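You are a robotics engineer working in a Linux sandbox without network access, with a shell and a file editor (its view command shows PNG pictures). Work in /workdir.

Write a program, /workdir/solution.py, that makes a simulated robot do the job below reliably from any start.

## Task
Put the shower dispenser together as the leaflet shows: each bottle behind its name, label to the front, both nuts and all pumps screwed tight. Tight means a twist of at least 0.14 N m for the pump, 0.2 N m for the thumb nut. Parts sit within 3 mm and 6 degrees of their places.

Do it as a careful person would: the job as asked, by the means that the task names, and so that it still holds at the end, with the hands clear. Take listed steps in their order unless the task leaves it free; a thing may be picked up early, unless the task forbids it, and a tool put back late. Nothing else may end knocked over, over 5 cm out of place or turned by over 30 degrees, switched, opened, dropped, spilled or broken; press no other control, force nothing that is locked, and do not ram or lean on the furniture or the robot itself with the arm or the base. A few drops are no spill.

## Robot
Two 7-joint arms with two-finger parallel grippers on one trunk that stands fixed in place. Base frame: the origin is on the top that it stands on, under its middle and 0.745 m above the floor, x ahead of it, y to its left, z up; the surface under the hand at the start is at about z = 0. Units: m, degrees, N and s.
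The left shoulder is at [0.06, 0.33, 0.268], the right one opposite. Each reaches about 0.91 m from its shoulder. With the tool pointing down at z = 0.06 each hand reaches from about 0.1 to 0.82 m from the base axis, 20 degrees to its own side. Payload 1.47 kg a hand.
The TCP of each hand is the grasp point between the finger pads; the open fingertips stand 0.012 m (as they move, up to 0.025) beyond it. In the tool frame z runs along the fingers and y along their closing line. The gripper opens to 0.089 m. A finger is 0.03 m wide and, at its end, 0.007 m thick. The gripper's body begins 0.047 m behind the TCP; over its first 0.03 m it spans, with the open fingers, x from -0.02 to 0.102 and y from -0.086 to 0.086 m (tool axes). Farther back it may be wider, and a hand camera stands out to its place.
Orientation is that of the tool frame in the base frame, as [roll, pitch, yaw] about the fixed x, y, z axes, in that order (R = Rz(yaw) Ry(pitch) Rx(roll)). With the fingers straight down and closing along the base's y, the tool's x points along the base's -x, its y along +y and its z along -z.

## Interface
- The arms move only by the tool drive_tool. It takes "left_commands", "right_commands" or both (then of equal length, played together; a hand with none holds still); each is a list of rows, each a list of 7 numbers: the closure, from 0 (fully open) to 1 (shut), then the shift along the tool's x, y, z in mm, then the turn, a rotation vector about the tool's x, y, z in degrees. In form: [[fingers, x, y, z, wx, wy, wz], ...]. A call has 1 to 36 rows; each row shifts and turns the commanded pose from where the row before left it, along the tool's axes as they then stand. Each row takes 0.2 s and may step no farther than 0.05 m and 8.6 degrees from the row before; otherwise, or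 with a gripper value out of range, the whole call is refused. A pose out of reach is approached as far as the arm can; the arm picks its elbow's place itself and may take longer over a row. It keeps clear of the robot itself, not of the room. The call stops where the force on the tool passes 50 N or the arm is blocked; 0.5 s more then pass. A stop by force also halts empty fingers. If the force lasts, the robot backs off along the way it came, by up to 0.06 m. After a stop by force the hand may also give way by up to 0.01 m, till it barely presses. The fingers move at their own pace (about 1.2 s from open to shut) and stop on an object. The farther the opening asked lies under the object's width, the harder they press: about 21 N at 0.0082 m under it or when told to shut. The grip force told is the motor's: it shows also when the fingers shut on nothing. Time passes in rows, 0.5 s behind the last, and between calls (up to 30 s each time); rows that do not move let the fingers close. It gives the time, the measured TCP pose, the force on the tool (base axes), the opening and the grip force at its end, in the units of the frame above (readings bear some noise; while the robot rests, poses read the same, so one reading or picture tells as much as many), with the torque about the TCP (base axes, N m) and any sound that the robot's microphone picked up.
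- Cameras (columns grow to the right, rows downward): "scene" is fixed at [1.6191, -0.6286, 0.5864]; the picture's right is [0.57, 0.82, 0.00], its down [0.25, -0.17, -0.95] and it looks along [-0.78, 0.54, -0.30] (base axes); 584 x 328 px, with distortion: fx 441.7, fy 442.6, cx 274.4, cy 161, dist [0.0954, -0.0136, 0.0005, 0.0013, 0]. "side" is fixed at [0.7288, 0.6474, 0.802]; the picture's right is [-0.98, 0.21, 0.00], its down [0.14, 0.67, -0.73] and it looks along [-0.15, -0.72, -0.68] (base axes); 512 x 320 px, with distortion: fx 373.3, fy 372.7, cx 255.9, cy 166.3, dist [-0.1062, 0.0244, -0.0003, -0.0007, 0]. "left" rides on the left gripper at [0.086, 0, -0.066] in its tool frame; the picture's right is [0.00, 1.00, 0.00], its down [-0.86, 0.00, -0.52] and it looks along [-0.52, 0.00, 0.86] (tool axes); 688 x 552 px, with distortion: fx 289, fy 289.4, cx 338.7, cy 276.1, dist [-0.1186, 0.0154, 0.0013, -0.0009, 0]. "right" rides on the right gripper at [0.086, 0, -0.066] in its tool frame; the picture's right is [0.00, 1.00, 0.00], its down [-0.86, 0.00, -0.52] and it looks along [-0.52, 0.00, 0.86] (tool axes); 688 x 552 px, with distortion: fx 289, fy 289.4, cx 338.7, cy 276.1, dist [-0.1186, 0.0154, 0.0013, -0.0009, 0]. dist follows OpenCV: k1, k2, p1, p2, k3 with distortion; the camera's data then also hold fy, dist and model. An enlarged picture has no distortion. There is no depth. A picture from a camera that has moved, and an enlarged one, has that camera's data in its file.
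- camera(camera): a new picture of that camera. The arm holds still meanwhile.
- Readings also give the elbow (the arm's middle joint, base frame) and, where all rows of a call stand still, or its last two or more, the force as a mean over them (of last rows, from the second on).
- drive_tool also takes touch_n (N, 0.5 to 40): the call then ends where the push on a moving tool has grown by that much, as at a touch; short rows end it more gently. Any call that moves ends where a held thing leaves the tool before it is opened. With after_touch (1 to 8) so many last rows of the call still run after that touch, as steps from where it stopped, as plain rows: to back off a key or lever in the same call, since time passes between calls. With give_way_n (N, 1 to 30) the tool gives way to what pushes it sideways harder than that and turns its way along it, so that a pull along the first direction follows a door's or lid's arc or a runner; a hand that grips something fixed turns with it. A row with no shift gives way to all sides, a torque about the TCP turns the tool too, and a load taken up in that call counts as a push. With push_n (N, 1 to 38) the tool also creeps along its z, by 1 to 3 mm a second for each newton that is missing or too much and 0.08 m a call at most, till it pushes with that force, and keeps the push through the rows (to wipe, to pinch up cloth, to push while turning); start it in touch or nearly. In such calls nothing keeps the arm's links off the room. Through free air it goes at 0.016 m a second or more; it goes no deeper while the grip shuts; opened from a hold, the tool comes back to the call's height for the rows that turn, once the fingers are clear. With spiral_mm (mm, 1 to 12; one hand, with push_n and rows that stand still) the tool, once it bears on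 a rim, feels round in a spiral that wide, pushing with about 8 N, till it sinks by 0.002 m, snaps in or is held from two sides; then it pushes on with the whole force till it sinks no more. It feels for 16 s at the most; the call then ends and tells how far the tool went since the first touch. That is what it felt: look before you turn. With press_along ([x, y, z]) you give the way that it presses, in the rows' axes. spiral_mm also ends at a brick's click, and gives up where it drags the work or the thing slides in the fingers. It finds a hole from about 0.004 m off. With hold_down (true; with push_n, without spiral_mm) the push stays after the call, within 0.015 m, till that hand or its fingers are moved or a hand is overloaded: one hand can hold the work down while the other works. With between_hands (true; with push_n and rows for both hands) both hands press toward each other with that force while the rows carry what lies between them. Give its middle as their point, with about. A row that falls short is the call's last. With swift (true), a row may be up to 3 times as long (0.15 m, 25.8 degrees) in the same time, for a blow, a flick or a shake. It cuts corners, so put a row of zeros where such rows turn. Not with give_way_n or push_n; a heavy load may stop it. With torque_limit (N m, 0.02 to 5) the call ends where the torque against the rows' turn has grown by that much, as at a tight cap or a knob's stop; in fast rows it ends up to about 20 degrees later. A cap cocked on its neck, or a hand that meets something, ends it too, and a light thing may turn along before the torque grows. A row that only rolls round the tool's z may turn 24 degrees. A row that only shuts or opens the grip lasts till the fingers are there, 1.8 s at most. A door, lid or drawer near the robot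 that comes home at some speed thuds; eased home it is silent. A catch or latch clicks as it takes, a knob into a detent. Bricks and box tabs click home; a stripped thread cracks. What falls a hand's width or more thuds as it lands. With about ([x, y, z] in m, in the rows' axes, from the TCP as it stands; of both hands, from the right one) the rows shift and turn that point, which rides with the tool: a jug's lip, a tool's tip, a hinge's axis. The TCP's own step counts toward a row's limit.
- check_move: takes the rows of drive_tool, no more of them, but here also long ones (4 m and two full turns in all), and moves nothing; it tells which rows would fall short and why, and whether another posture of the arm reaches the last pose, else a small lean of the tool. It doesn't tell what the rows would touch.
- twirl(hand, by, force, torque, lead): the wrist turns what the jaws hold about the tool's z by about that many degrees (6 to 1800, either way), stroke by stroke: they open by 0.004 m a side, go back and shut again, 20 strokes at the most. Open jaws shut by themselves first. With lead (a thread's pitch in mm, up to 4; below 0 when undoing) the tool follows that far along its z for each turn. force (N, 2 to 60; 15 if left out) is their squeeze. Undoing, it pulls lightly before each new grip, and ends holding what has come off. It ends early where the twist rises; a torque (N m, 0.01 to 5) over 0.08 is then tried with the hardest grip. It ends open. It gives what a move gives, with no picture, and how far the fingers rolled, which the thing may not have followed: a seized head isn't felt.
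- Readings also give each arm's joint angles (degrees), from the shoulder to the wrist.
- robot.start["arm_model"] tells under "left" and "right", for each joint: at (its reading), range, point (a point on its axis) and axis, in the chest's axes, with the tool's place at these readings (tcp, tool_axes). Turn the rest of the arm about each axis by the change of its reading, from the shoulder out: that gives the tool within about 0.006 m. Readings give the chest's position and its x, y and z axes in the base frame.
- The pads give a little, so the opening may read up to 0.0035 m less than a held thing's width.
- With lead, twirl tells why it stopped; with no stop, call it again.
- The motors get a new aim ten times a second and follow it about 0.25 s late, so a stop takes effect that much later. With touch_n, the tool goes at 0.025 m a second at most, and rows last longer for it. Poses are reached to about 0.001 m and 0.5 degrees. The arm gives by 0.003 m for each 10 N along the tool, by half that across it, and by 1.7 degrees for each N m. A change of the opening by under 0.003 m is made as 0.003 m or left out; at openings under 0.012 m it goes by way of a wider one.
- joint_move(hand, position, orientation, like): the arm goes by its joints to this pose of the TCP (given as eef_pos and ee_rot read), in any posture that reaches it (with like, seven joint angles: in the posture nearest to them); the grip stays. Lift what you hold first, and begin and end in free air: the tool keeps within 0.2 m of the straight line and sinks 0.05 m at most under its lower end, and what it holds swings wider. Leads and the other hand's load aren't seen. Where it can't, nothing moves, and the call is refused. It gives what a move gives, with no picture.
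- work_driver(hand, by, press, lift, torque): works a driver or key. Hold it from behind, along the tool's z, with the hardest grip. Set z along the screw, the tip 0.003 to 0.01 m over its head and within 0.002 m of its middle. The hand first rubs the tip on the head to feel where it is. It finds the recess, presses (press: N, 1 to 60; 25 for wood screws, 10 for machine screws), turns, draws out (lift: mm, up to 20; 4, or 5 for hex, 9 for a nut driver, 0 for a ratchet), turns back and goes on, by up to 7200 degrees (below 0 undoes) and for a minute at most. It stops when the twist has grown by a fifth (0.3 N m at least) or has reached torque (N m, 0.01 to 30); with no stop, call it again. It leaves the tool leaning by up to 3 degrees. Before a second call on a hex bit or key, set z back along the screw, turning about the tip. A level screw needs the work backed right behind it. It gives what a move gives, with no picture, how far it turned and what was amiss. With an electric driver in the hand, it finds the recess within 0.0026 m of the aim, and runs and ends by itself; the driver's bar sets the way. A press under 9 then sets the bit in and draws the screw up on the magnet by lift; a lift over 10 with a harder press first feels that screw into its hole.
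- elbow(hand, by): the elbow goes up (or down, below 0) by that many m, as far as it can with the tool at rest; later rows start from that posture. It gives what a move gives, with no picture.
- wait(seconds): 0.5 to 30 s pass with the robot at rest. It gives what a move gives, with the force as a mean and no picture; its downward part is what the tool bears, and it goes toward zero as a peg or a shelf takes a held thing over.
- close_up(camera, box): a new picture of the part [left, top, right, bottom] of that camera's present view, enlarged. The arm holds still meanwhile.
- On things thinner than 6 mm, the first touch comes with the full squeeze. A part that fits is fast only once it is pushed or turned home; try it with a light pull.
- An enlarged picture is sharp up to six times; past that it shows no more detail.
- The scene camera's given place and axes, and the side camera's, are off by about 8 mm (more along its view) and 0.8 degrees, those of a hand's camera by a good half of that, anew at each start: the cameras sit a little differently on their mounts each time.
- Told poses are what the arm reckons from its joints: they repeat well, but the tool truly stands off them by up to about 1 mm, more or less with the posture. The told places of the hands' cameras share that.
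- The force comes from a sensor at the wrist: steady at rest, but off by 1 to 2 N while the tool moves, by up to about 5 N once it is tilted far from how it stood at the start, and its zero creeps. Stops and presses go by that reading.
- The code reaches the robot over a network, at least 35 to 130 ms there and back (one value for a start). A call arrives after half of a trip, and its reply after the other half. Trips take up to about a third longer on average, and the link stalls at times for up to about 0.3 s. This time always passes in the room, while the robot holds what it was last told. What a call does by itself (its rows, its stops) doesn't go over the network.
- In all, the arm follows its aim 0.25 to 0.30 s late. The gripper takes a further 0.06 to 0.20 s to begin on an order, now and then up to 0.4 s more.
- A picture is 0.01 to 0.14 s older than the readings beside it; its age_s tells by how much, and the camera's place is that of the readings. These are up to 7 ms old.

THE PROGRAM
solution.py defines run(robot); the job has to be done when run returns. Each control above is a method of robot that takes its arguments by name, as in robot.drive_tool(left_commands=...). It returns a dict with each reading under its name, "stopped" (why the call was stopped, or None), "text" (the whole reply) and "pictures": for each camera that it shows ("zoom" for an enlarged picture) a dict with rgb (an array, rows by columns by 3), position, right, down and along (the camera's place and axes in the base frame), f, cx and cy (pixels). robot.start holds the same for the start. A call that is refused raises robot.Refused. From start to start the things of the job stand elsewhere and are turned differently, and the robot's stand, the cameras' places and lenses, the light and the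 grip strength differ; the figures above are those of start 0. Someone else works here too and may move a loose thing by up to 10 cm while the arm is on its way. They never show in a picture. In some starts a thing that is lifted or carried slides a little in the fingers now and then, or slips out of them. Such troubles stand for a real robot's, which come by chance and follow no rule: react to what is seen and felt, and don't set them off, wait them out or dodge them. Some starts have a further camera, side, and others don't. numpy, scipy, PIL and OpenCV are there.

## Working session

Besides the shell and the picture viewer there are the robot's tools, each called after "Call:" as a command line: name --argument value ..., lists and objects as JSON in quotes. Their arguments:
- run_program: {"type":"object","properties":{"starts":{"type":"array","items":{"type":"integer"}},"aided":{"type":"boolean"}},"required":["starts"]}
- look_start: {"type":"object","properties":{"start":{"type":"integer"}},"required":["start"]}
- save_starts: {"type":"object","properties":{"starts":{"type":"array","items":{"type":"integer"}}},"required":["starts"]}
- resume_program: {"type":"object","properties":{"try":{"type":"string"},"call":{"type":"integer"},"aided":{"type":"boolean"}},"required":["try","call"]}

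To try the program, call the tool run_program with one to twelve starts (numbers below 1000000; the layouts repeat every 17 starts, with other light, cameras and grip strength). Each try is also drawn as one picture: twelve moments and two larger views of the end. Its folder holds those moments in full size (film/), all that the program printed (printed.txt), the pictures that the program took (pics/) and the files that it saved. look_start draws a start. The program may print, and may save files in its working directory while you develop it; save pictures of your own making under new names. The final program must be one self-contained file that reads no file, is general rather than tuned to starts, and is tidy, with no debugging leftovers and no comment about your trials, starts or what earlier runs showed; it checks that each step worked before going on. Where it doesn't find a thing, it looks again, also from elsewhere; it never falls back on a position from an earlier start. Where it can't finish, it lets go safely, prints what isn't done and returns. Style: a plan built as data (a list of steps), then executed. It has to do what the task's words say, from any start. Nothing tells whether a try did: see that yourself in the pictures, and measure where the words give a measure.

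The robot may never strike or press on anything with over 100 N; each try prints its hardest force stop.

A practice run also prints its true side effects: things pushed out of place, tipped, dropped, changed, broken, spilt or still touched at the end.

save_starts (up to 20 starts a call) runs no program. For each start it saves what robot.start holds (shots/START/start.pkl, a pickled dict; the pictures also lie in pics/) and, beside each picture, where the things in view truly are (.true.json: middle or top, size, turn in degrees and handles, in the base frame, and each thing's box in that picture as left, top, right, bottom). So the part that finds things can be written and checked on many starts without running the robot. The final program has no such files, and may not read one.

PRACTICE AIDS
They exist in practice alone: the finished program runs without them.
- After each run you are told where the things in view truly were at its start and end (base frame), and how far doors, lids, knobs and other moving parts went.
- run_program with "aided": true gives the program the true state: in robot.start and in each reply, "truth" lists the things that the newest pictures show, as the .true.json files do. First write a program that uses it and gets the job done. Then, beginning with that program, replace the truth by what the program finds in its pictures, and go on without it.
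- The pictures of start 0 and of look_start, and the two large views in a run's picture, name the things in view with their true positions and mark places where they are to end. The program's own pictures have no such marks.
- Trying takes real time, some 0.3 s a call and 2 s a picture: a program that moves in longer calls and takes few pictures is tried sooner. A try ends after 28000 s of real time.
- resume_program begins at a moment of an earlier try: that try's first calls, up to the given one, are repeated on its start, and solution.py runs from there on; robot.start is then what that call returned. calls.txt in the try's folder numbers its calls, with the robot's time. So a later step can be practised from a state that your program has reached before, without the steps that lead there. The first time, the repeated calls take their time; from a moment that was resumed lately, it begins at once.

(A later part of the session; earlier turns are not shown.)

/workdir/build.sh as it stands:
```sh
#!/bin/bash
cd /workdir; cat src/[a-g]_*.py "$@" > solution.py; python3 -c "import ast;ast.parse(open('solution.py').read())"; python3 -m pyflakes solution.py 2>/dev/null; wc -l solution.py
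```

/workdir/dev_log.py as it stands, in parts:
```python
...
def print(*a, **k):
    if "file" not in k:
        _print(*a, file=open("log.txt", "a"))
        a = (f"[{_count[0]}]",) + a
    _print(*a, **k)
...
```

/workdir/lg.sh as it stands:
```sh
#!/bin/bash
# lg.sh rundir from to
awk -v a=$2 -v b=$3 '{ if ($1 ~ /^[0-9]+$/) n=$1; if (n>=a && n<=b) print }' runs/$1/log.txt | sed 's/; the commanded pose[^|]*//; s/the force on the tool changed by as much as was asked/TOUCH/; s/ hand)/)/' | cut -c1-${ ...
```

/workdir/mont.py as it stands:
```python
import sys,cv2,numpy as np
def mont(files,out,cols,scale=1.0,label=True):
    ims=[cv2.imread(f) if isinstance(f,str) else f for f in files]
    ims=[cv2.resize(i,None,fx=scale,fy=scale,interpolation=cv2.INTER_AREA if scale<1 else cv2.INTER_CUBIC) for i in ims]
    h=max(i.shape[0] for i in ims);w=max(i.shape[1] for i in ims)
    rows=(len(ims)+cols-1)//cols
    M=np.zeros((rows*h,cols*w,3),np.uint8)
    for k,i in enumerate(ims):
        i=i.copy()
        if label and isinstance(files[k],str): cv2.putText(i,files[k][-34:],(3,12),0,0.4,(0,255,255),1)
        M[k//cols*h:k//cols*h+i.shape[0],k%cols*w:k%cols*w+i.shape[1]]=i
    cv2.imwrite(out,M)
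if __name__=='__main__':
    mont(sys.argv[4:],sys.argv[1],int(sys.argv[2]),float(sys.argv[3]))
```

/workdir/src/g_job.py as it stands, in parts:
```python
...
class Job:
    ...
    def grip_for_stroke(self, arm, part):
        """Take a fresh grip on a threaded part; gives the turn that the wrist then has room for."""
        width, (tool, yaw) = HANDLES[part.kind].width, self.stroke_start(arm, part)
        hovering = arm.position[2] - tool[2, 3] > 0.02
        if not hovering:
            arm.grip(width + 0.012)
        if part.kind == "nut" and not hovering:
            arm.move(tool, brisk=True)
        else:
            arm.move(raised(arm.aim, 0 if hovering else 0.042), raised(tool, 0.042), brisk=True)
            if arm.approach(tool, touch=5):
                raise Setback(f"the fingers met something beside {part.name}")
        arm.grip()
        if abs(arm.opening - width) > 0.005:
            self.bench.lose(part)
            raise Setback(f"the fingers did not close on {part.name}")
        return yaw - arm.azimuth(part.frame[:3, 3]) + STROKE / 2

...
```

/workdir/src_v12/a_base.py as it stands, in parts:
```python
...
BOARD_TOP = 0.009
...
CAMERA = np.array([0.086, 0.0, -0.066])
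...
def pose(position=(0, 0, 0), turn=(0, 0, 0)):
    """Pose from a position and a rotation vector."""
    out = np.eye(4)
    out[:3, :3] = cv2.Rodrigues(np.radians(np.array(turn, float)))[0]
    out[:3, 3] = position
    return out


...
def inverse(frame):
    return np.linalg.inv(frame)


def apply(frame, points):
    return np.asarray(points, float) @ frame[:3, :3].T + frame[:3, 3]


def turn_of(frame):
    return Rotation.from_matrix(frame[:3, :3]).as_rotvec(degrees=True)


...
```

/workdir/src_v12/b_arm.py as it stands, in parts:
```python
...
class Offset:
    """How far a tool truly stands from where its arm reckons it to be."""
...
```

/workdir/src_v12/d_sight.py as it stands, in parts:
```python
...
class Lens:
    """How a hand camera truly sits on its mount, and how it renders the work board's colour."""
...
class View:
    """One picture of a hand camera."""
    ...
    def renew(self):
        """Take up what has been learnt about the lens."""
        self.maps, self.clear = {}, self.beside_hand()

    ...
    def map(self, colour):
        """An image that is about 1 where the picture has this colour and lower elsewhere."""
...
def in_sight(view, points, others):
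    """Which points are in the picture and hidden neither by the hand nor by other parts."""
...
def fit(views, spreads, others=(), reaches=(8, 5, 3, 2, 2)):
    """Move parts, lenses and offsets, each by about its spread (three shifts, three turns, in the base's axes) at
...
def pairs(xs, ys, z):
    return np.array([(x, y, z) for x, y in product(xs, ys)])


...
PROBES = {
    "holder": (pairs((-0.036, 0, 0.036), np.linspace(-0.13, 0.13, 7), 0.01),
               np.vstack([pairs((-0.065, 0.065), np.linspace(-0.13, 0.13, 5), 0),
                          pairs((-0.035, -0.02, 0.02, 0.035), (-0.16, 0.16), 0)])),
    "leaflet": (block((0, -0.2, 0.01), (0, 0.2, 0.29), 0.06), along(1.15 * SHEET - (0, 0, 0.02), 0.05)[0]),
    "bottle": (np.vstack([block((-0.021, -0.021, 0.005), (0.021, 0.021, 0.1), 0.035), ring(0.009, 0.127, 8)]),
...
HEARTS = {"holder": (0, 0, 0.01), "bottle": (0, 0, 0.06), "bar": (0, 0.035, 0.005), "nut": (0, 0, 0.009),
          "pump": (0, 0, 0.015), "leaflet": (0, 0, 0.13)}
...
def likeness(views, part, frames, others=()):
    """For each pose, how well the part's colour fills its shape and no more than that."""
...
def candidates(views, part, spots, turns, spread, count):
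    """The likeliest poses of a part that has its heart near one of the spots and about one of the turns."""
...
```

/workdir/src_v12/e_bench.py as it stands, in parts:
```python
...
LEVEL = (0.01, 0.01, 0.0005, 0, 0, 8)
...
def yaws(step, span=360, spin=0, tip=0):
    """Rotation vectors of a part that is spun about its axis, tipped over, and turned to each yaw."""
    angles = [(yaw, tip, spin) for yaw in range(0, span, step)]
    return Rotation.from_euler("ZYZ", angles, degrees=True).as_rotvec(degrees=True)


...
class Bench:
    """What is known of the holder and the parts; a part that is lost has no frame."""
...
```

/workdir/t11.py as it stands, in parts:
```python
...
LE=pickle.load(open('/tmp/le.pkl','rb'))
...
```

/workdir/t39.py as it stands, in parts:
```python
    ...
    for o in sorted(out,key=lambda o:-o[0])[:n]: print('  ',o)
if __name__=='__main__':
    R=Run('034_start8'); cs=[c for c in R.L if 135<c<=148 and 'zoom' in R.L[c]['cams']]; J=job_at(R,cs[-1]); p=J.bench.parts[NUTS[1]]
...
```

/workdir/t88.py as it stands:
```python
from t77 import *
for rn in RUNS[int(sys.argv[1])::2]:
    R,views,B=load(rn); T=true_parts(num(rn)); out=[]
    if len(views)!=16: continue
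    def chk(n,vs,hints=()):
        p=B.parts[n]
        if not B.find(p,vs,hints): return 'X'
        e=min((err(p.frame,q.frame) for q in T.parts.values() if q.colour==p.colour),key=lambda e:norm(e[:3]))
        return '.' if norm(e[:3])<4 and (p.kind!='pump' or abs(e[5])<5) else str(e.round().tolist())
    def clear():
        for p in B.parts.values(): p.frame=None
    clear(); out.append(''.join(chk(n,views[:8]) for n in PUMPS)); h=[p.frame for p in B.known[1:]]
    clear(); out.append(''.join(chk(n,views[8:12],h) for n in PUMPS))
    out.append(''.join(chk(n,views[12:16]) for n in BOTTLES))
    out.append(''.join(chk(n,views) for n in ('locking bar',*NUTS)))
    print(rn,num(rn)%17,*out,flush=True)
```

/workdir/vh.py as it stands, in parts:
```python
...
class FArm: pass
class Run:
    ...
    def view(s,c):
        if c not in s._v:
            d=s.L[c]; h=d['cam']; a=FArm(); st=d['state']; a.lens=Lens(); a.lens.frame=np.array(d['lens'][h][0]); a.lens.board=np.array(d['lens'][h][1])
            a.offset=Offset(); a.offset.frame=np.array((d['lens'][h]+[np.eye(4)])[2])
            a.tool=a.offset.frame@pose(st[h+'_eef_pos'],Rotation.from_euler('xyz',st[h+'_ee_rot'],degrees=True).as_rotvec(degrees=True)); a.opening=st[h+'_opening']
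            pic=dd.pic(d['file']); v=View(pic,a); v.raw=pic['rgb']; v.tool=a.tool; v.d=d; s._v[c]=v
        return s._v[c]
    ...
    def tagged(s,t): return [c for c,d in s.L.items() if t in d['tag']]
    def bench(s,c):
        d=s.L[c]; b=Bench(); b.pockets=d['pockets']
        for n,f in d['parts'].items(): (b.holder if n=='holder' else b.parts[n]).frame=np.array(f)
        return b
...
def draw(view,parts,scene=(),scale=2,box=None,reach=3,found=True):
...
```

```bash
cd /workdir && cat t99.py; time python3 t99.py; sed -n 1,30p t11.py
```

```text
from t65 import *
def fake(self,stands,at,zoom):
    for arm,tool in stands:
        if arm.reaches(tool) and clearance(apply(tool,hand_points(FULL_OPENING)),self.obstacles(arm,parked=True))>.012:
            return [f"{arm.name[0]}{leant(tool):.0f}"+(f"!{self.nearness_to_leaflet(arm,tool):.1f}" if self.nearness_to_leaflet(arm,tool)>.05 else '')]
    return []
Hands.look_from=fake
for s in range(17):
    J=true_job(s); B=J.bench; H=J.hands
    print(s,*[','.join((H.look_at_front(B.parts[n].frame@pose(turn=(0,0,a)),(.11,0,.27),(0,20,35)) or ['-'])[0] for a in (0,90,180,270)) for n in BOTTLES],'|',H.look_at_front(B.holder.frame,(0.22,0,0.3),(0,20,-20)),H.look_under(B.rack.frame[:3,3]))
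0 r0,r0,r0,r0 r0,r0,l0,r0 r0,r0,r0,r0 | ['r0'] ['l0', 'l0', 'l0', 'l0']
1 r0,r0,l0,r0 r0,r0,r0,r0 r0,r0,r0,r0 | ['l0'] ['l0', 'l0', 'l0', 'l0']
2 r0,r0,r0,r0 r0,r0,r0,r0 r0,r0,r0,r0 | ['l0'] ['l0', 'l0', 'l0', 'l0']
3 r0,r0,r0,r0 r0,r0,r0,r0 r0,r0,r0,r0 | ['r0'] ['l0', 'l0', 'l0', 'l0']
4 r0,r0,r0,r0 r0,r0,l0,r0 r0,r0,r0,r0 | ['r0'] ['l0', 'l0', 'l0', 'l0']
5 r0,r0,r0,r0 r0,r0,r0,r0 r0,r0,r0,r0 | ['l0'] ['l0', 'l0', 'l0', 'l0']
6 r0,r0,r0,l0 r0,r0,-,l0 r0,r0,r0,r0 | ['l0'] ['l0', 'l0', 'l0']
7 r0,r0,r0,r0 r0,r0,l0,r0 r0,r0,r0,r0 | ['l0'] ['l0', 'l0', 'l0', 'l0']
8 r0,r0,r0,r0 r0,r0,l0,r0 r0,r0,r0,r0 | ['r0'] ['l0', 'l0', 'l0', 'l0']
9 r0,r0,l0,r0 r0,r0,r0,r0 r0,r0,r20,r0 | ['l0'] ['l0', 'l0', 'l0', 'l0']
10 r0,r0,r0,r0 r0,r0,l0,r0 r0,r0,r0,r0 | ['r0'] ['l0', 'l0', 'l0', 'l0']
11 r0,r0,r0,r0 r0,r0,l0,r0 r0,r0,r0,r0 | ['l0'] ['l0', 'l0', 'l0', 'l0']
12 r0,r0,r0,r0 r0,r0,r0,l0 r0,r0,r0,r0 | ['l0'] ['l0', 'l0', 'l0']
13 r0,r0,r0,r0 r0,r0,l0,r0 r0,r0,r0,r0 | ['r0'] ['l0', 'l0', 'l0', 'l0']
14 r0,r0,r0,r0 r0,r0,l0,r0 r0,r0,r0,r0 | ['r0'] ['l0', 'l0', 'l0', 'l0']
15 r0,r0,r0,r0 r0,r0,-,r0 r20,r0,r0,r20 | ['r0'] ['l0', 'l0', 'r0', 'l0']
16 r0,r0,r0,r0 r0,r0,l0,r0 r0,r0,r0,r0 | ['r0'] ['l0', 'l0', 'l0', 'l0']
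"""planner offline: staged fall states from logs"""
from vh import *
import pickle
class Rob:
    start=pickle.load(open('/workdir/shots/0/start.pkl','rb')); Refused=Exception
LE=pickle.load(open('/tmp/le.pkl','rb'))
def true_leaflet(B,s):
    t=LE[s%17][1]
    if not t['tilt'] and not os.environ.get('OLD'):
        B.leaflet=solids('leaflet',upright((*t['centre'][:2],0),t['yaw']-90)@pose((.0965,0,.006),(0,-30,0))); B.fixtures=B.fixtures[:2]+B.leaflet+B.fixtures[4:]
def job_at(R,c):
    J=Job.__new__(Job); J.link=Link(Rob); B=J.bench=R.bench(c); J.hands=Hands(J.link,B)
    B0=R.bench(R.tagged('take')[0]); f=B.holder.frame
    for n,p in B.parts.items(): p.home=B0.parts[n].frame
    B.fixtures=[Box(f,(-1,-1,-.1),(1,1,-BOARD_TOP)),Box(f,(-.1,-.36,-.1),(.19,.36,0)),Box(f,(-.5,-.27,0),(-.125,.4,.2)),Box(f,(-.5,-.27,0),(-.19,.4,.28))]
    true_leaflet(B,int(R.name.split('start')[1].split('_')[0]))
    first,_,last=(B.parts[n].home[:3,3] for n in PUMPS); middle,line=(first+last)/2-UP*RACK_TOP,last-first
    B.rack.frame=upright(middle,bearing(line)+90); B.fixtures+=solids("bar rest",B.parts["locking bar"].home)
    return J
def say(J,p,g):
    if g is None: return 'NONE'
    k=p.frame@g.hold; a=g.arm
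    dirn=lambda t: round(wrap(np.degrees(np.arctan2(t[1,2],t[0,2]))-a.azimuth(t[:3,3])))
    return f"{a.name[0]} cost {g.cost:.1f} goal tilt {tilt(g.goal):.0f} at {(inverse(J.bench.holder.frame)@g.goal)[:2,3]*1000} lean {leant(k):.0f}@{dirn(k)}->{leant(g.place):.0f}@{dirn(g.place)} spare {a.spare_reach(k):.2f} {a.spare_reach(g.place):.2f}"
def chain(J,p,verbose=True):
    H=J.hands
    for i in range(7):
        t0=time.process_time(); g=H.best_grasp(p,J.bench.next_places(p))
        if g and not fallen(p):
            if verbose: print('    final',say(J,p,g))
real	0m2.627s
user	0m2.525s
sys	0m0.062s
```

```bash
cd /workdir && sleep 420; cat v/t88_0.txt | grep -v "\.\.\. \.\.\. \.\.\. \.\.\.$"; wc -l v/t88_0.txt; pkill -f t88.py; df -h /workdir | tail -1; du -sh runs; ./build.sh dev_log.py
```

```text
036_start19 2 ..[1.0, 1.0, 0.0, -0.0, -0.0, 7.0] ... ... ...
045_start107 5 ..[1.0, 0.0, 1.0, -0.0, 0.0, 7.0] ... ... ...
046_start109 7 ..X ... ... ...
046_start113 11 ..X ... ... ...
047_start86 1 ..[0.0, 1.0, -0.0, 0.0, 0.0, 5.0] ... ... ...
23 v/t88_0.txt
/dev/vda        252G  7.0G   75G   9% /
5.5G	runs
2129 solution.py
```

Call:
run_program --starts '[140,141,142,143,145,148,150,151]'

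```text
start 140: the program ran to its end; ended at 912 s after 424 calls; force stops 0; side effects: none; picture: runs/052_start140/film.png
truly, at the start (base frame, m): shampoo bottle middle [0.56, -0.288, 0.075], turned 96.0 degrees; shower gel bottle middle [0.47, -0.23, 0.075], turned 82.0 degrees; hand soap bottle middle [0.65, -0.346, 0.075], turned 94.0 degrees; locking bar middle [0.655, -0.03, 0.024], turned 90.0 degrees; pump middle [0.635, 0.247, 0.091], turned -180.0 degrees; pump middle [0.56, 0.247, 0.091], turned -180.0 degrees; pump middle [0.485, 0.247, 0.091], turned -180.0 degrees; thumb nut middle [0.662, 0.148, 0.017], turned -32.0 degrees; thumb nut middle [0.57, 0.16, 0.017], turned 90.0 degrees; shower dispenser leaflet middle [0.223, 0.019, 0.133], turned 86.0 degrees; dispenser holder middle [0.515, -0.03, 0.077], turned 90.0 degrees; beige work board middle [0.56, -0.03, 0.061], turned 90.0 degrees
truly, at the end (base frame, m): shampoo bottle middle [0.515, -0.1, 0.087], turned 88.0 degrees; shower gel bottle middle [0.515, -0.03, 0.087], turned 88.0 degrees; hand soap bottle middle [0.515, 0.04, 0.087], turned 88.0 degrees; locking bar middle [0.515, -0.031, 0.129], turned 90.0 degrees; pump middle [0.523, 0.041, 0.11], turned 93.0 degrees; pump middle [0.522, -0.03, 0.11], turned 93.0 degrees; pump middle [0.522, -0.1, 0.11], turned 92.0 degrees; thumb nut middle [0.515, -0.152, 0.14], turned -127.0 degrees; thumb nut middle [0.515, 0.092, 0.14], turned 102.0 degrees; shower dispenser leaflet middle [0.223, 0.019, 0.133], turned 86.0 degrees
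[424] The dispenser is put together.
[424] real time 1407 cpu 78 turned [2255, 2255, 717, 717, 717]

start 141: the program ran to its end; ended at 867 s after 421 calls; force stops 0; side effects: none; picture: runs/052_start141/film.png
truly, at the start (base frame, m): shampoo bottle middle [0.574, -0.177, 0.075], turned 158.0 degrees; shower gel bottle middle [0.47, -0.13, 0.075], turned 82.0 degrees; hand soap bottle middle [0.658, -0.232, 0.075], turned 104.0 degrees; locking bar middle [0.655, 0.07, 0.024], turned 90.0 degrees; pump middle [0.635, 0.347, 0.091], turned -180.0 degrees; pump middle [0.56, 0.347, 0.091], turned -180.0 degrees; pump middle [0.485, 0.347, 0.091], turned -180.0 degrees; thumb nut middle [0.65, 0.26, 0.017], turned 90.0 degrees; thumb nut middle [0.57, 0.26, 0.017], turned 90.0 degrees; shower dispenser leaflet middle [0.261, 0.136, 0.133], turned 94.0 degrees; dispenser holder middle [0.515, 0.07, 0.077], turned 90.0 degrees; beige work board middle [0.56, 0.07, 0.061], turned 90.0 degrees
truly, at the end (base frame, m): shampoo bottle middle [0.515, 0.001, 0.087], turned 88.0 degrees; shower gel bottle middle [0.515, 0.071, 0.087], turned 88.0 degrees; hand soap bottle middle [0.515, 0.141, 0.087], turned 88.0 degrees; locking bar middle [0.516, 0.07, 0.129], turned 90.0 degrees; pump middle [0.522, 0.141, 0.11], turned 90.0 degrees; pump middle [0.522, 0.071, 0.11], turned 93.0 degrees; pump middle [0.522, 0.001, 0.11], turned 93.0 degrees; thumb nut middle [0.515, -0.051, 0.14], turned 91.0 degrees; thumb nut middle [0.515, 0.193, 0.14], turned 115.0 degrees; shower dispenser leaflet middle [0.261, 0.136, 0.133], turned 94.0 degrees
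[64] stand the shampoo bottle behind its name: the right hand did not arrive (stopped in row 4 (right hand): the held thing left the tool; the commanded pose is now the measured one)
[421] The dispenser is put together.
[421] real time 1337 cpu 88 turned [2252, 2274, 717, 716, 718]

start 142: the program ran to its end; ended at 920 s after 427 calls; force stops 0; side effects: none; picture: runs/052_start142/film.png
truly, at the start (base frame, m): shampoo bottle middle [0.263, -0.175, 0.075], turned 51.0 degrees; shower gel bottle middle [0.221, -0.064, 0.075], turned 56.0 degrees; hand soap bottle middle [0.286, -0.28, 0.075], turned 49.0 degrees; locking bar middle [0.513, -0.06, 0.024], turned 45.0 degrees; pump middle [0.695, 0.15, 0.091], turned 135.0 degrees; pump middle [0.642, 0.203, 0.091], turned 135.0 degrees; pump middle [0.588, 0.256, 0.091], turned 135.0 degrees; thumb nut middle [0.644, 0.093, 0.017], turned 11.0 degrees; thumb nut middle [0.587, 0.134, 0.017], turned 45.0 degrees; shower dispenser leaflet middle [0.269, 0.297, 0.133], turned 67.0 degrees; dispenser holder middle [0.414, 0.039, 0.077], turned 45.0 degrees; beige work board middle [0.445, 0.007, 0.061], turned 45.0 degrees
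truly, at the end (base frame, m): shampoo bottle middle [0.365, -0.011, 0.087], turned 43.0 degrees; shower gel bottle middle [0.414, 0.038, 0.087], turned 43.0 degrees; hand soap bottle middle [0.464, 0.088, 0.087], turned 43.0 degrees; locking bar middle [0.415, 0.039, 0.129], turned 44.0 degrees; pump middle [0.469, 0.083, 0.11], turned 46.0 degrees; pump middle [0.419, 0.033, 0.11], turned 40.0 degrees; pump middle [0.37, -0.016, 0.11], turned 44.0 degrees; thumb nut middle [0.501, 0.124, 0.14], turned 108.0 degrees; thumb nut middle [0.328, -0.048, 0.14], turned 120.0 degrees; shower dispenser leaflet middle [0.269, 0.297, 0.133], turned 67.0 degrees
[427] The dispenser is put together.
[427] real time 1486 cpu 80 turned [2273, 2272, 719, 725, 718]

start 143: the program ran to its end; ended at 999 s after 474 calls; force stops 0; side effects: none; picture: runs/052_start143/film.png
truly, at the start (base frame, m): shampoo bottle middle [0.56, -0.238, 0.075], turned 96.0 degrees; shower gel bottle middle [0.47, -0.18, 0.075], turned 82.0 degrees; hand soap bottle middle [0.635, -0.255, 0.075], turned 107.0 degrees; locking bar middle [0.655, 0.02, 0.024], turned 90.0 degrees; pump middle [0.635, 0.297, 0.091], turned -180.0 degrees; pump middle [0.56, 0.297, 0.091], turned -180.0 degrees; pump middle [0.485, 0.297, 0.091], turned -180.0 degrees; thumb nut middle [0.65, 0.21, 0.017], turned 90.0 degrees; thumb nut middle [0.57, 0.21, 0.017], turned 90.0 degrees; dispenser holder middle [0.515, 0.02, 0.077], turned 90.0 degrees; shower dispenser leaflet middle [0.204, 0.009, 0.133], turned 92.0 degrees; beige work board middle [0.56, 0.02, 0.061], turned 90.0 degrees
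truly, at the end (base frame, m): shampoo bottle middle [0.515, -0.049, 0.087], turned 88.0 degrees; shower gel bottle middle [0.515, 0.021, 0.087], turned 88.0 degrees; hand soap bottle middle [0.515, 0.091, 0.087], turned 88.0 degrees; locking bar middle [0.516, 0.02, 0.129], turned 90.0 degrees; pump middle [0.522, 0.091, 0.11], turned 92.0 degrees; pump middle [0.522, 0.021, 0.11], turned 92.0 degrees; pump middle [0.523, -0.049, 0.11], turned 92.0 degrees; thumb nut middle [0.515, -0.101, 0.14], turned 82.0 degrees; thumb nut middle [0.515, 0.143, 0.14], turned 142.0 degrees
[67] NOTE heard: thud | stopped in row 11 (right hand): the held thing left the tool; the commanded pose is now the measured one
[67] stand the shampoo bottle behind its name: the right hand did not arrive (stopped in row 11 (right hand): the held thing left the tool; the commanded pose is now the measured one)
[474] The dispenser is put together.
[474] real time 1513 cpu 100 turned [2248, 2255, 716, 717, 717]

start 145: the program ran to its end; ended at 922 s after 450 calls; force stops 0; side effects: none; picture: runs/052_start145/film.png
truly, at the start (base frame, m): shampoo bottle middle [0.51, -0.238, 0.075], turned 96.0 degrees; shower gel bottle middle [0.42, -0.18, 0.075], turned 82.0 degrees; hand soap bottle middle [0.6, -0.296, 0.075], turned 94.0 degrees; locking bar middle [0.605, 0.02, 0.024], turned 90.0 degrees; pump middle [0.585, 0.297, 0.091], turned -180.0 degrees; pump middle [0.51, 0.297, 0.091], turned -180.0 degrees; pump middle [0.435, 0.297, 0.091], turned -180.0 degrees; thumb nut middle [0.6, 0.21, 0.017], turned 90.0 degrees; thumb nut middle [0.52, 0.21, 0.017], turned 90.0 degrees; shower dispenser leaflet middle [0.197, 0.035, 0.133], turned 94.0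 degrees; dispenser holder middle [0.465, 0.02, 0.077], turned 90.0 degrees; beige work board middle [0.51, 0.02, 0.061], turned 90.0 degrees
truly, at the end (base frame, m): shampoo bottle middle [0.465, -0.05, 0.087], turned 88.0 degrees; shower gel bottle middle [0.465, 0.02, 0.087], turned 88.0 degrees; hand soap bottle middle [0.465, 0.09, 0.087], turned 88.0 degrees; locking bar middle [0.465, 0.02, 0.129], turned 90.0 degrees; pump middle [0.472, 0.09, 0.11], turned 93.0 degrees; pump middle [0.472, 0.02, 0.11], turned 89.0 degrees; pump middle [0.472, -0.05, 0.11], turned 90.0 degrees; thumb nut middle [0.465, -0.102, 0.14], turned 82.0 degrees; thumb nut middle [0.465, 0.142, 0.14], turned 144.0 degrees; shower dispenser leaflet middle [0.199, 0.036, 0.133], turned 93.0 degrees
[193] NOTE heard: thud | stopped in row 6 (left hand): the held thing left the tool; the commanded pose is now the measured one
[193] set thumb nut 2 on its thread: the left hand did not arrive (stopped in row 6 (left hand): the held thing left the tool; the commanded pose is now the measured one)
[450] The dispenser is put together.
[450] real time 1389 cpu 85 turned [2256, 2275, 718, 717, 716]

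start 148: the program ran to its end; ended at 937 s after 459 calls; force stops 0; side effects: none; picture: runs/052_start148/film.png
truly, at the start (base frame, m): shampoo bottle middle [0.281, -0.181, 0.075], turned 78.0 degrees; shower gel bottle middle [0.243, -0.052, 0.075], turned 43.0 degrees; hand soap bottle middle [0.286, -0.28, 0.075], turned 49.0 degrees; locking bar middle [0.513, -0.06, 0.024], turned 45.0 degrees; pump middle [0.695, 0.15, 0.091], turned 135.0 degrees; pump middle [0.642, 0.203, 0.091], turned 135.0 degrees; pump middle [0.588, 0.256, 0.091], turned 135.0 degrees; thumb nut middle [0.643, 0.078, 0.017], turned 45.0 degrees; thumb nut middle [0.587, 0.134, 0.017], turned 45.0 degrees; shower dispenser leaflet middle [0.305, 0.327, 0.133], turned 42.0 degrees; dispenser holder middle [0.414, 0.039, 0.077], turned 45.0 degrees; beige work board middle [0.445, 0.007, 0.061], turned 45.0 degrees
truly, at the end (base frame, m): shampoo bottle middle [0.364, -0.01, 0.087], turned 43.0 degrees; shower gel bottle middle [0.414, 0.039, 0.087], turned 43.0 degrees; hand soap bottle middle [0.463, 0.089, 0.087], turned 43.0 degrees; locking bar middle [0.414, 0.04, 0.129], turned 44.0 degrees; pump middle [0.468, 0.083, 0.11], turned 41.0 degrees; pump middle [0.419, 0.034, 0.11], turned 44.0 degrees; pump middle [0.369, -0.016, 0.11], turned 45.0 degrees; thumb nut middle [0.327, -0.047, 0.14], turned 70.0 degrees; thumb nut middle [0.5, 0.125, 0.14], turned 23.0 degrees; shower dispenser leaflet middle [0.305, 0.327, 0.133], turned 42.0 degrees
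[190] set thumb nut 2 on its thread: the fingers did not close on the thumb nut 2
[459] The dispenser is put together.
[459] real time 1467 cpu 86 turned [2238, 2244, 717, 718, 723]

start 150: the program ran to its end; ended at 942 s after 458 calls; force stops 0; side effects: none; picture: runs/052_start150/film.png
truly, at the start (base frame, m): shampoo bottle middle [0.56, -0.288, 0.075], turned 96.0 degrees; shower gel bottle middle [0.47, -0.23, 0.075], turned 82.0 degrees; hand soap bottle middle [0.65, -0.346, 0.075], turned 94.0 degrees; locking bar middle [0.655, -0.03, 0.024], turned 90.0 degrees; pump middle [0.635, 0.247, 0.091], turned -180.0 degrees; pump middle [0.56, 0.247, 0.091], turned -180.0 degrees; pump middle [0.485, 0.247, 0.091], turned -180.0 degrees; thumb nut middle [0.65, 0.16, 0.017], turned 90.0 degrees; thumb nut middle [0.569, 0.142, 0.017], turned 69.0 degrees; dispenser holder middle [0.515, -0.03, 0.077], turned 90.0 degrees; red t-shirt middle [0.54, 0.786, 0.028], its own corners (two of the hem, then the upper outer ends) [[0.603, 0.768, 0.002], [0.574, 0.855, 0.002], [0.544, 0.882, 0.001], [0.584, 0.704, 0.001]], the middle of its top edge [0.44, 0.807, 0.002], 20% lying open; beige work board middle [0.56, -0.03, 0.061], turned 90.0 degrees; shower dispenser leaflet middle [0.226, 0.042, 0.133], turned 95.0 degrees
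truly, at the end (base frame, m): shampoo bottle middle [0.515, -0.1, 0.087], turned 88.0 degrees; shower gel bottle middle [0.515, -0.03, 0.087], turned 88.0 degrees; hand soap bottle middle [0.515, 0.04, 0.087], turned 88.0 degrees; locking bar middle [0.515, -0.029, 0.129], turned 90.0 degrees; pump middle [0.523, 0.041, 0.11], turned 93.0 degrees; pump middle [0.523, -0.03, 0.11], turned 90.0 degrees; pump middle [0.523, -0.1, 0.11], turned 90.0 degrees; thumb nut middle [0.516, 0.092, 0.14], turned 88.0 degrees; thumb nut middle [0.515, -0.152, 0.14], turned 51.0 degrees; shower dispenser leaflet middle [0.226, 0.042, 0.133], turned 95.0 degrees
[458] The dispenser is put together.
[458] real time 1450 cpu 97 turned [2239, 2250, 719, 719, 715]

start 151: the program ran to its end; ended at 928 s after 456 calls; force stops 0; side effects: none; picture: runs/052_start151/film.png
truly, at the start (base frame, m): shampoo bottle middle [0.671, -0.161, 0.075], turned 141.0 degrees; shower gel bottle middle [0.566, -0.184, 0.075], turned 127.0 degrees; hand soap bottle middle [0.775, -0.138, 0.075], turned 139.0 degrees; locking bar middle [0.555, 0.089, 0.024], turned 135.0 degrees; pump middle [0.345, 0.27, 0.091], turned -135.0 degrees; pump middle [0.292, 0.217, 0.091], turned -135.0 degrees; pump middle [0.239, 0.164, 0.091], turned -135.0 degrees; thumb nut middle [0.429, 0.225, 0.017], turned 180.0 degrees; thumb nut middle [0.361, 0.163, 0.017], turned 135.0 degrees; beige work board middle [0.488, 0.021, 0.061], turned 135.0 degrees; dispenser holder middle [0.456, -0.011, 0.077], turned 135.0 degrees; shower dispenser leaflet middle [0.271, -0.186, 0.076], turned 135.0 degrees
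truly, at the end (base frame, m): shampoo bottle middle [0.506, -0.06, 0.087], turned 133.0 degrees; shower gel bottle middle [0.457, -0.01, 0.087], turned 133.0 degrees; hand soap bottle middle [0.407, 0.039, 0.087], turned 133.0 degrees; locking bar middle [0.457, -0.011, 0.129], turned 135.0 degrees; pump middle [0.412, 0.044, 0.11], turned 136.0 degrees; pump middle [0.461, -0.005, 0.11], turned 137.0 degrees; pump middle [0.511, -0.055, 0.11], turned 136.0 degrees; thumb nut middle [0.543, -0.097, 0.14], turned 129.0 degrees; thumb nut middle [0.37, 0.076, 0.14], turned 134.0 degrees; shower dispenser leaflet middle [0.271, -0.186, 0.076], turned 135.0 degrees
[28] find the holder: the holder and its name plates are not seen clearly
[456] The dispenser is put together.
[456] real time 1382 cpu 86 turned [2272, 2278, 717, 716, 718]
```

View /workdir/runs/052_start151/film.png

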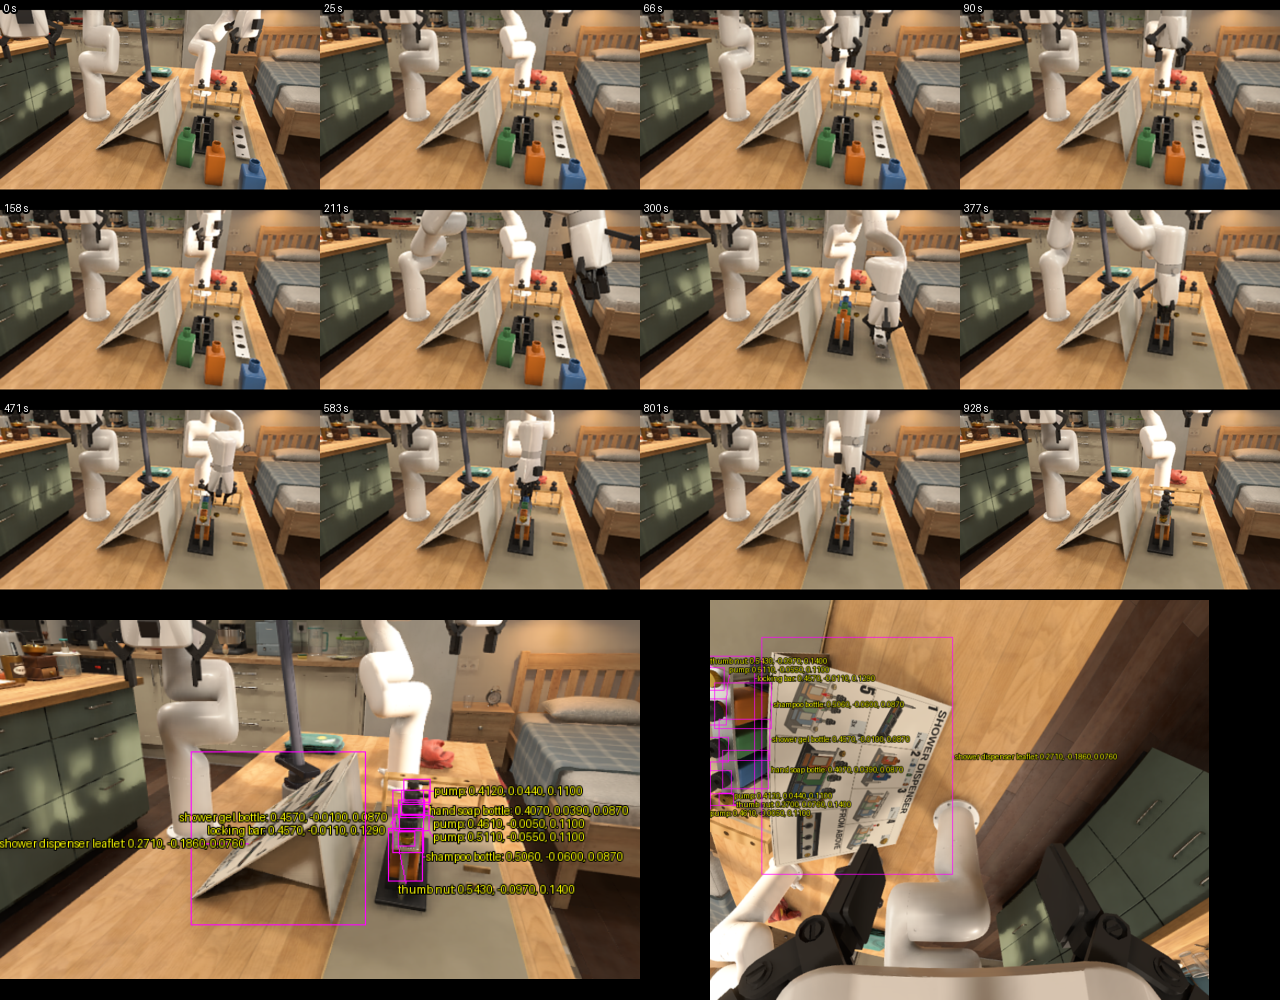

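```bash
cd /workdir; ./lg.sh 052_start151 0 70 200 | grep -v " drive \| joint"; grep -h "leant" runs/052*/log.txt | cut -c1-60,200-400
```

```text
  # STEP find the holder
5 camera right look_from<look_around
8 camera right look_from<look_around
11 camera right look_from<look_around
14 camera right look_from<look_around
19 camera left look_from<look_around
22 camera left look_from<look_around
25 camera left look_from<look_around
28 camera left look_from<look_around
  # calibrate holder False {'holder': 0.59} [-0.6, -6.2, -0.0, 0.0, -0.0, 0.5]
find the holder: the holder and its name plates are not seen clearly
  # STEP find the holder
31 camera left look_from<look_around
34 camera left look_from<look_around
37 camera left look_from<look_around
40 camera left look_from<look_around
45 camera right look_from<look_around
48 camera right look_from<look_around
51 camera right look_from<look_around
54 camera right look_from<look_around
59 camera left look_from<look_around
62 camera left look_from<look_around
65 camera left look_from<look_around
68 camera left look_from<look_around
  # calibrate holder True {'holder': 0.88} [0.6, 1.9, 0.0, 0.0, 0.0, -0.2]
  # STEP find the parts
  # find pump 1 True {'pump 1': 0.89} ('at', [120.4, 271.4, 111.9, -0.0, 0.0, 89.6])
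  # find pump 2 True {'pump 2': 0.03} ('at', [-30.1, 271.2, 112.0, -0.0, 0.0, 90.7])
  # find pump 3 False {'pump 3': 0.04} None
```

```bash
cd /workdir && cat > t107.py <<'EOF'
from t39 import *
from mont import mont
R=Run('052_start151'); T=LE[15][0]
for c in (5,31,45,R.tagged('take')[0]):
    d=R.L[c]; print(c,err(np.array(d['parts']['holder']),T),*[np.r_[np.array(d['lens'][h][0])[:3,3]*1000,turn_of(np.array(d['lens'][h][0])),np.array(d['lens'][h][2])[:2,3]*1000] for h in ('left','right')])
B=R.bench(5); ims=[draw(R.view(c),[B.holder],[],1,420,found=False) for c in (5,8,19)]
for h in ('left','right'):
    pic=dd.pic(f'runs/052_start151/pics/000_{h}.png'); ims.append(cv2.resize(pic['rgb'][:,:,::-1],(523,420))[:,50:470])
mont(ims,'v/u.png',3)
EOF
python3 t107.py
```

```text
5 [ 2.  73.   0.1 -0.   0.   0.1] [0. 0. 0. 0. 0. 0. 0. 0.] [0. 0. 0. 0. 0. 0. 0. 0.]
31 [ 1.4 66.8  0.1  0.   0.   0.7] [ 1.6 -4.1 -2.1 -0.   0.1 -0.4  0.5 -0.7] [-4.   1.7 -4.8  0.2  0.4 -0.6 -0.6  0.8]
45 [ 1.  -1.6  0.1  0.  -0.   0.6] [ 1.6 -4.1 -2.1 -0.   0.1 -0.4  0.5 -0.7] [-4.   1.7 -4.8  0.2  0.4 -0.6 -0.6  0.8]
102 [ 1.4  0.1 -0.2  0.   0.   0.1] [ 0.2 -4.9  0.5 -0.   0.2  0.1 -0.7  0.3] [-3.7 -0.7 -1.9 -0.   0.3 -0.1  0.7 -0.3]
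```

View /workdir/v/u.png

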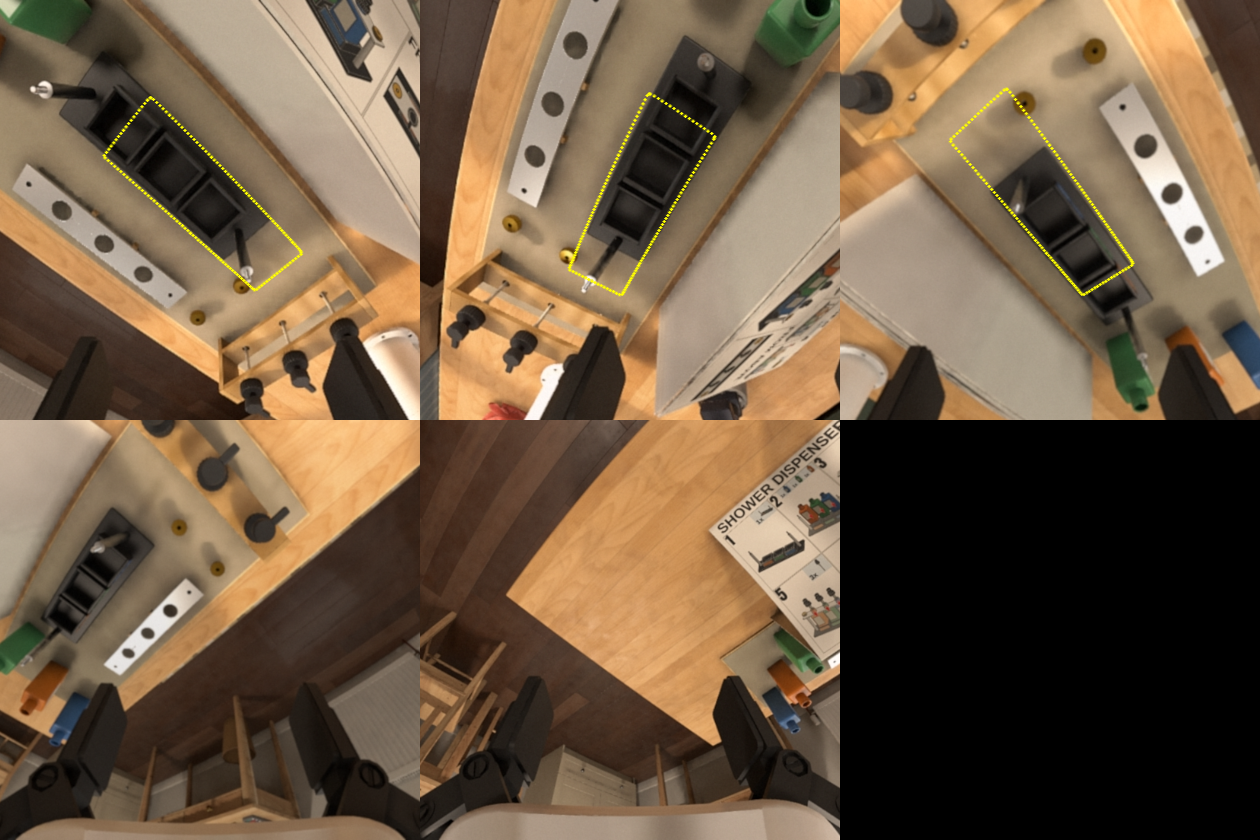

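```bash
cd /workdir && cat > t108.py <<'EOF'
from t39 import *
def start_views(run):
    out=[]
    for h in ('right','left'):
        pic=dd.pic(f'runs/{run}/pics/000_{h}.png'); a=FArm(); a.lens=Lens(); a.offset=Offset(); a.opening=.0888
        cam=pose(pic['position'],Rotation.from_matrix(np.array([pic['right'],pic['down'],pic['along']]).T).as_rotvec(degrees=True))
        m=np.eye(4); m[:3,:3]=Rotation.from_matrix(np.array([[0,1,0],[-.857,0,-.515],[-.515,0,.857]]).T).as_matrix(); m[:3,3]=CAMERA
        a.tool=cam@inverse(m); v=View(pic,a); v.raw=pic['rgb']
        v.lens.board = Lens().board * np.percentile(v.rgb[v.clear > 0], 65) / 125; v.renew(); out.append(v)
    return out
if __name__=='__main__':
    views=start_views('052_start151'); T=LE[15][0]; B=Bench()
    spots = pairs(np.arange(0.15, 0.85, 0.015), np.arange(-0.6, 0.6, 0.015), BOARD_TOP + HEARTS["holder"][2])
    for f in candidates(views,B.holder,spots,yaws(10,180),(.008,.008,0,0,0,5),4)+[T]:
        print(err(f,T),round(likeness(views,B.holder,f[None])[0],2))
        for v in views:
            t=replace(B.holder,frame=f); m=fit([v],{t:LEVEL},reaches=(10,8,5,3))[t]; print('    ',err(t.frame,T),round(m,2),in_sight(v,apply(t.frame,PROBES['holder'][0]),[]).mean().round(2))
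    from mont import mont
    mont([cv2.cvtColor((np.clip(v.map('black'),0,1)*255).astype(np.uint8),cv2.COLOR_GRAY2BGR) for v in views],'v/u.png',2); print([v.lens.board for v in views], Run('052_start151').L[102]['lens']['left'][1])
EOF
python3 t108.py
```

```text
[ 9.1 33.6  0.   0.   0.   1.1] 0.36
     [ 11.2  11.3  -0.    0.    0.  -12.3] 0.23 0.71
     [ 2.1 37.1  0.1 -0.   0.   0.1] 0.57 1.0
[-12.2 -14.4   0.    0.    0.   -8.8] 0.39
     [  5.8 -11.7   0.    0.    0.  -12.8] 0.2 0.81
     [-8.3 -6.7 -0.  -0.   0.  -5.5] 0.27 1.0
[-12.1 -11.5   0.    0.    0.   -8.8] 0.38
     [  5.5  -4.    0.    0.    0.  -12.5] 0.25 0.71
     [-8.3 -6.8 -0.   0.   0.  -5.5] 0.28 1.0
[ 8.3 77.3  0.   0.   0.   1.3] 0.31
     [17.5 81.5  0.   0.   0.  -3.7] 0.25 0.43
     [ 2.  73.   0.1 -0.   0.   0.1] 0.57 1.0
[-0.  0.  0.  0.  0.  0.] 0.33
     [ 11.6   8.3   0.    0.    0.  -11.9] 0.33 0.71
     [ 2.3 -5.6  0.2  0.   0.   0.2] 0.78 1.0
[array([128.1, 115.5,  96.3]), array([124.5, 112.3,  93.6])] [152.7545166015625, 132.7066650390625, 104.7545394897461]
```

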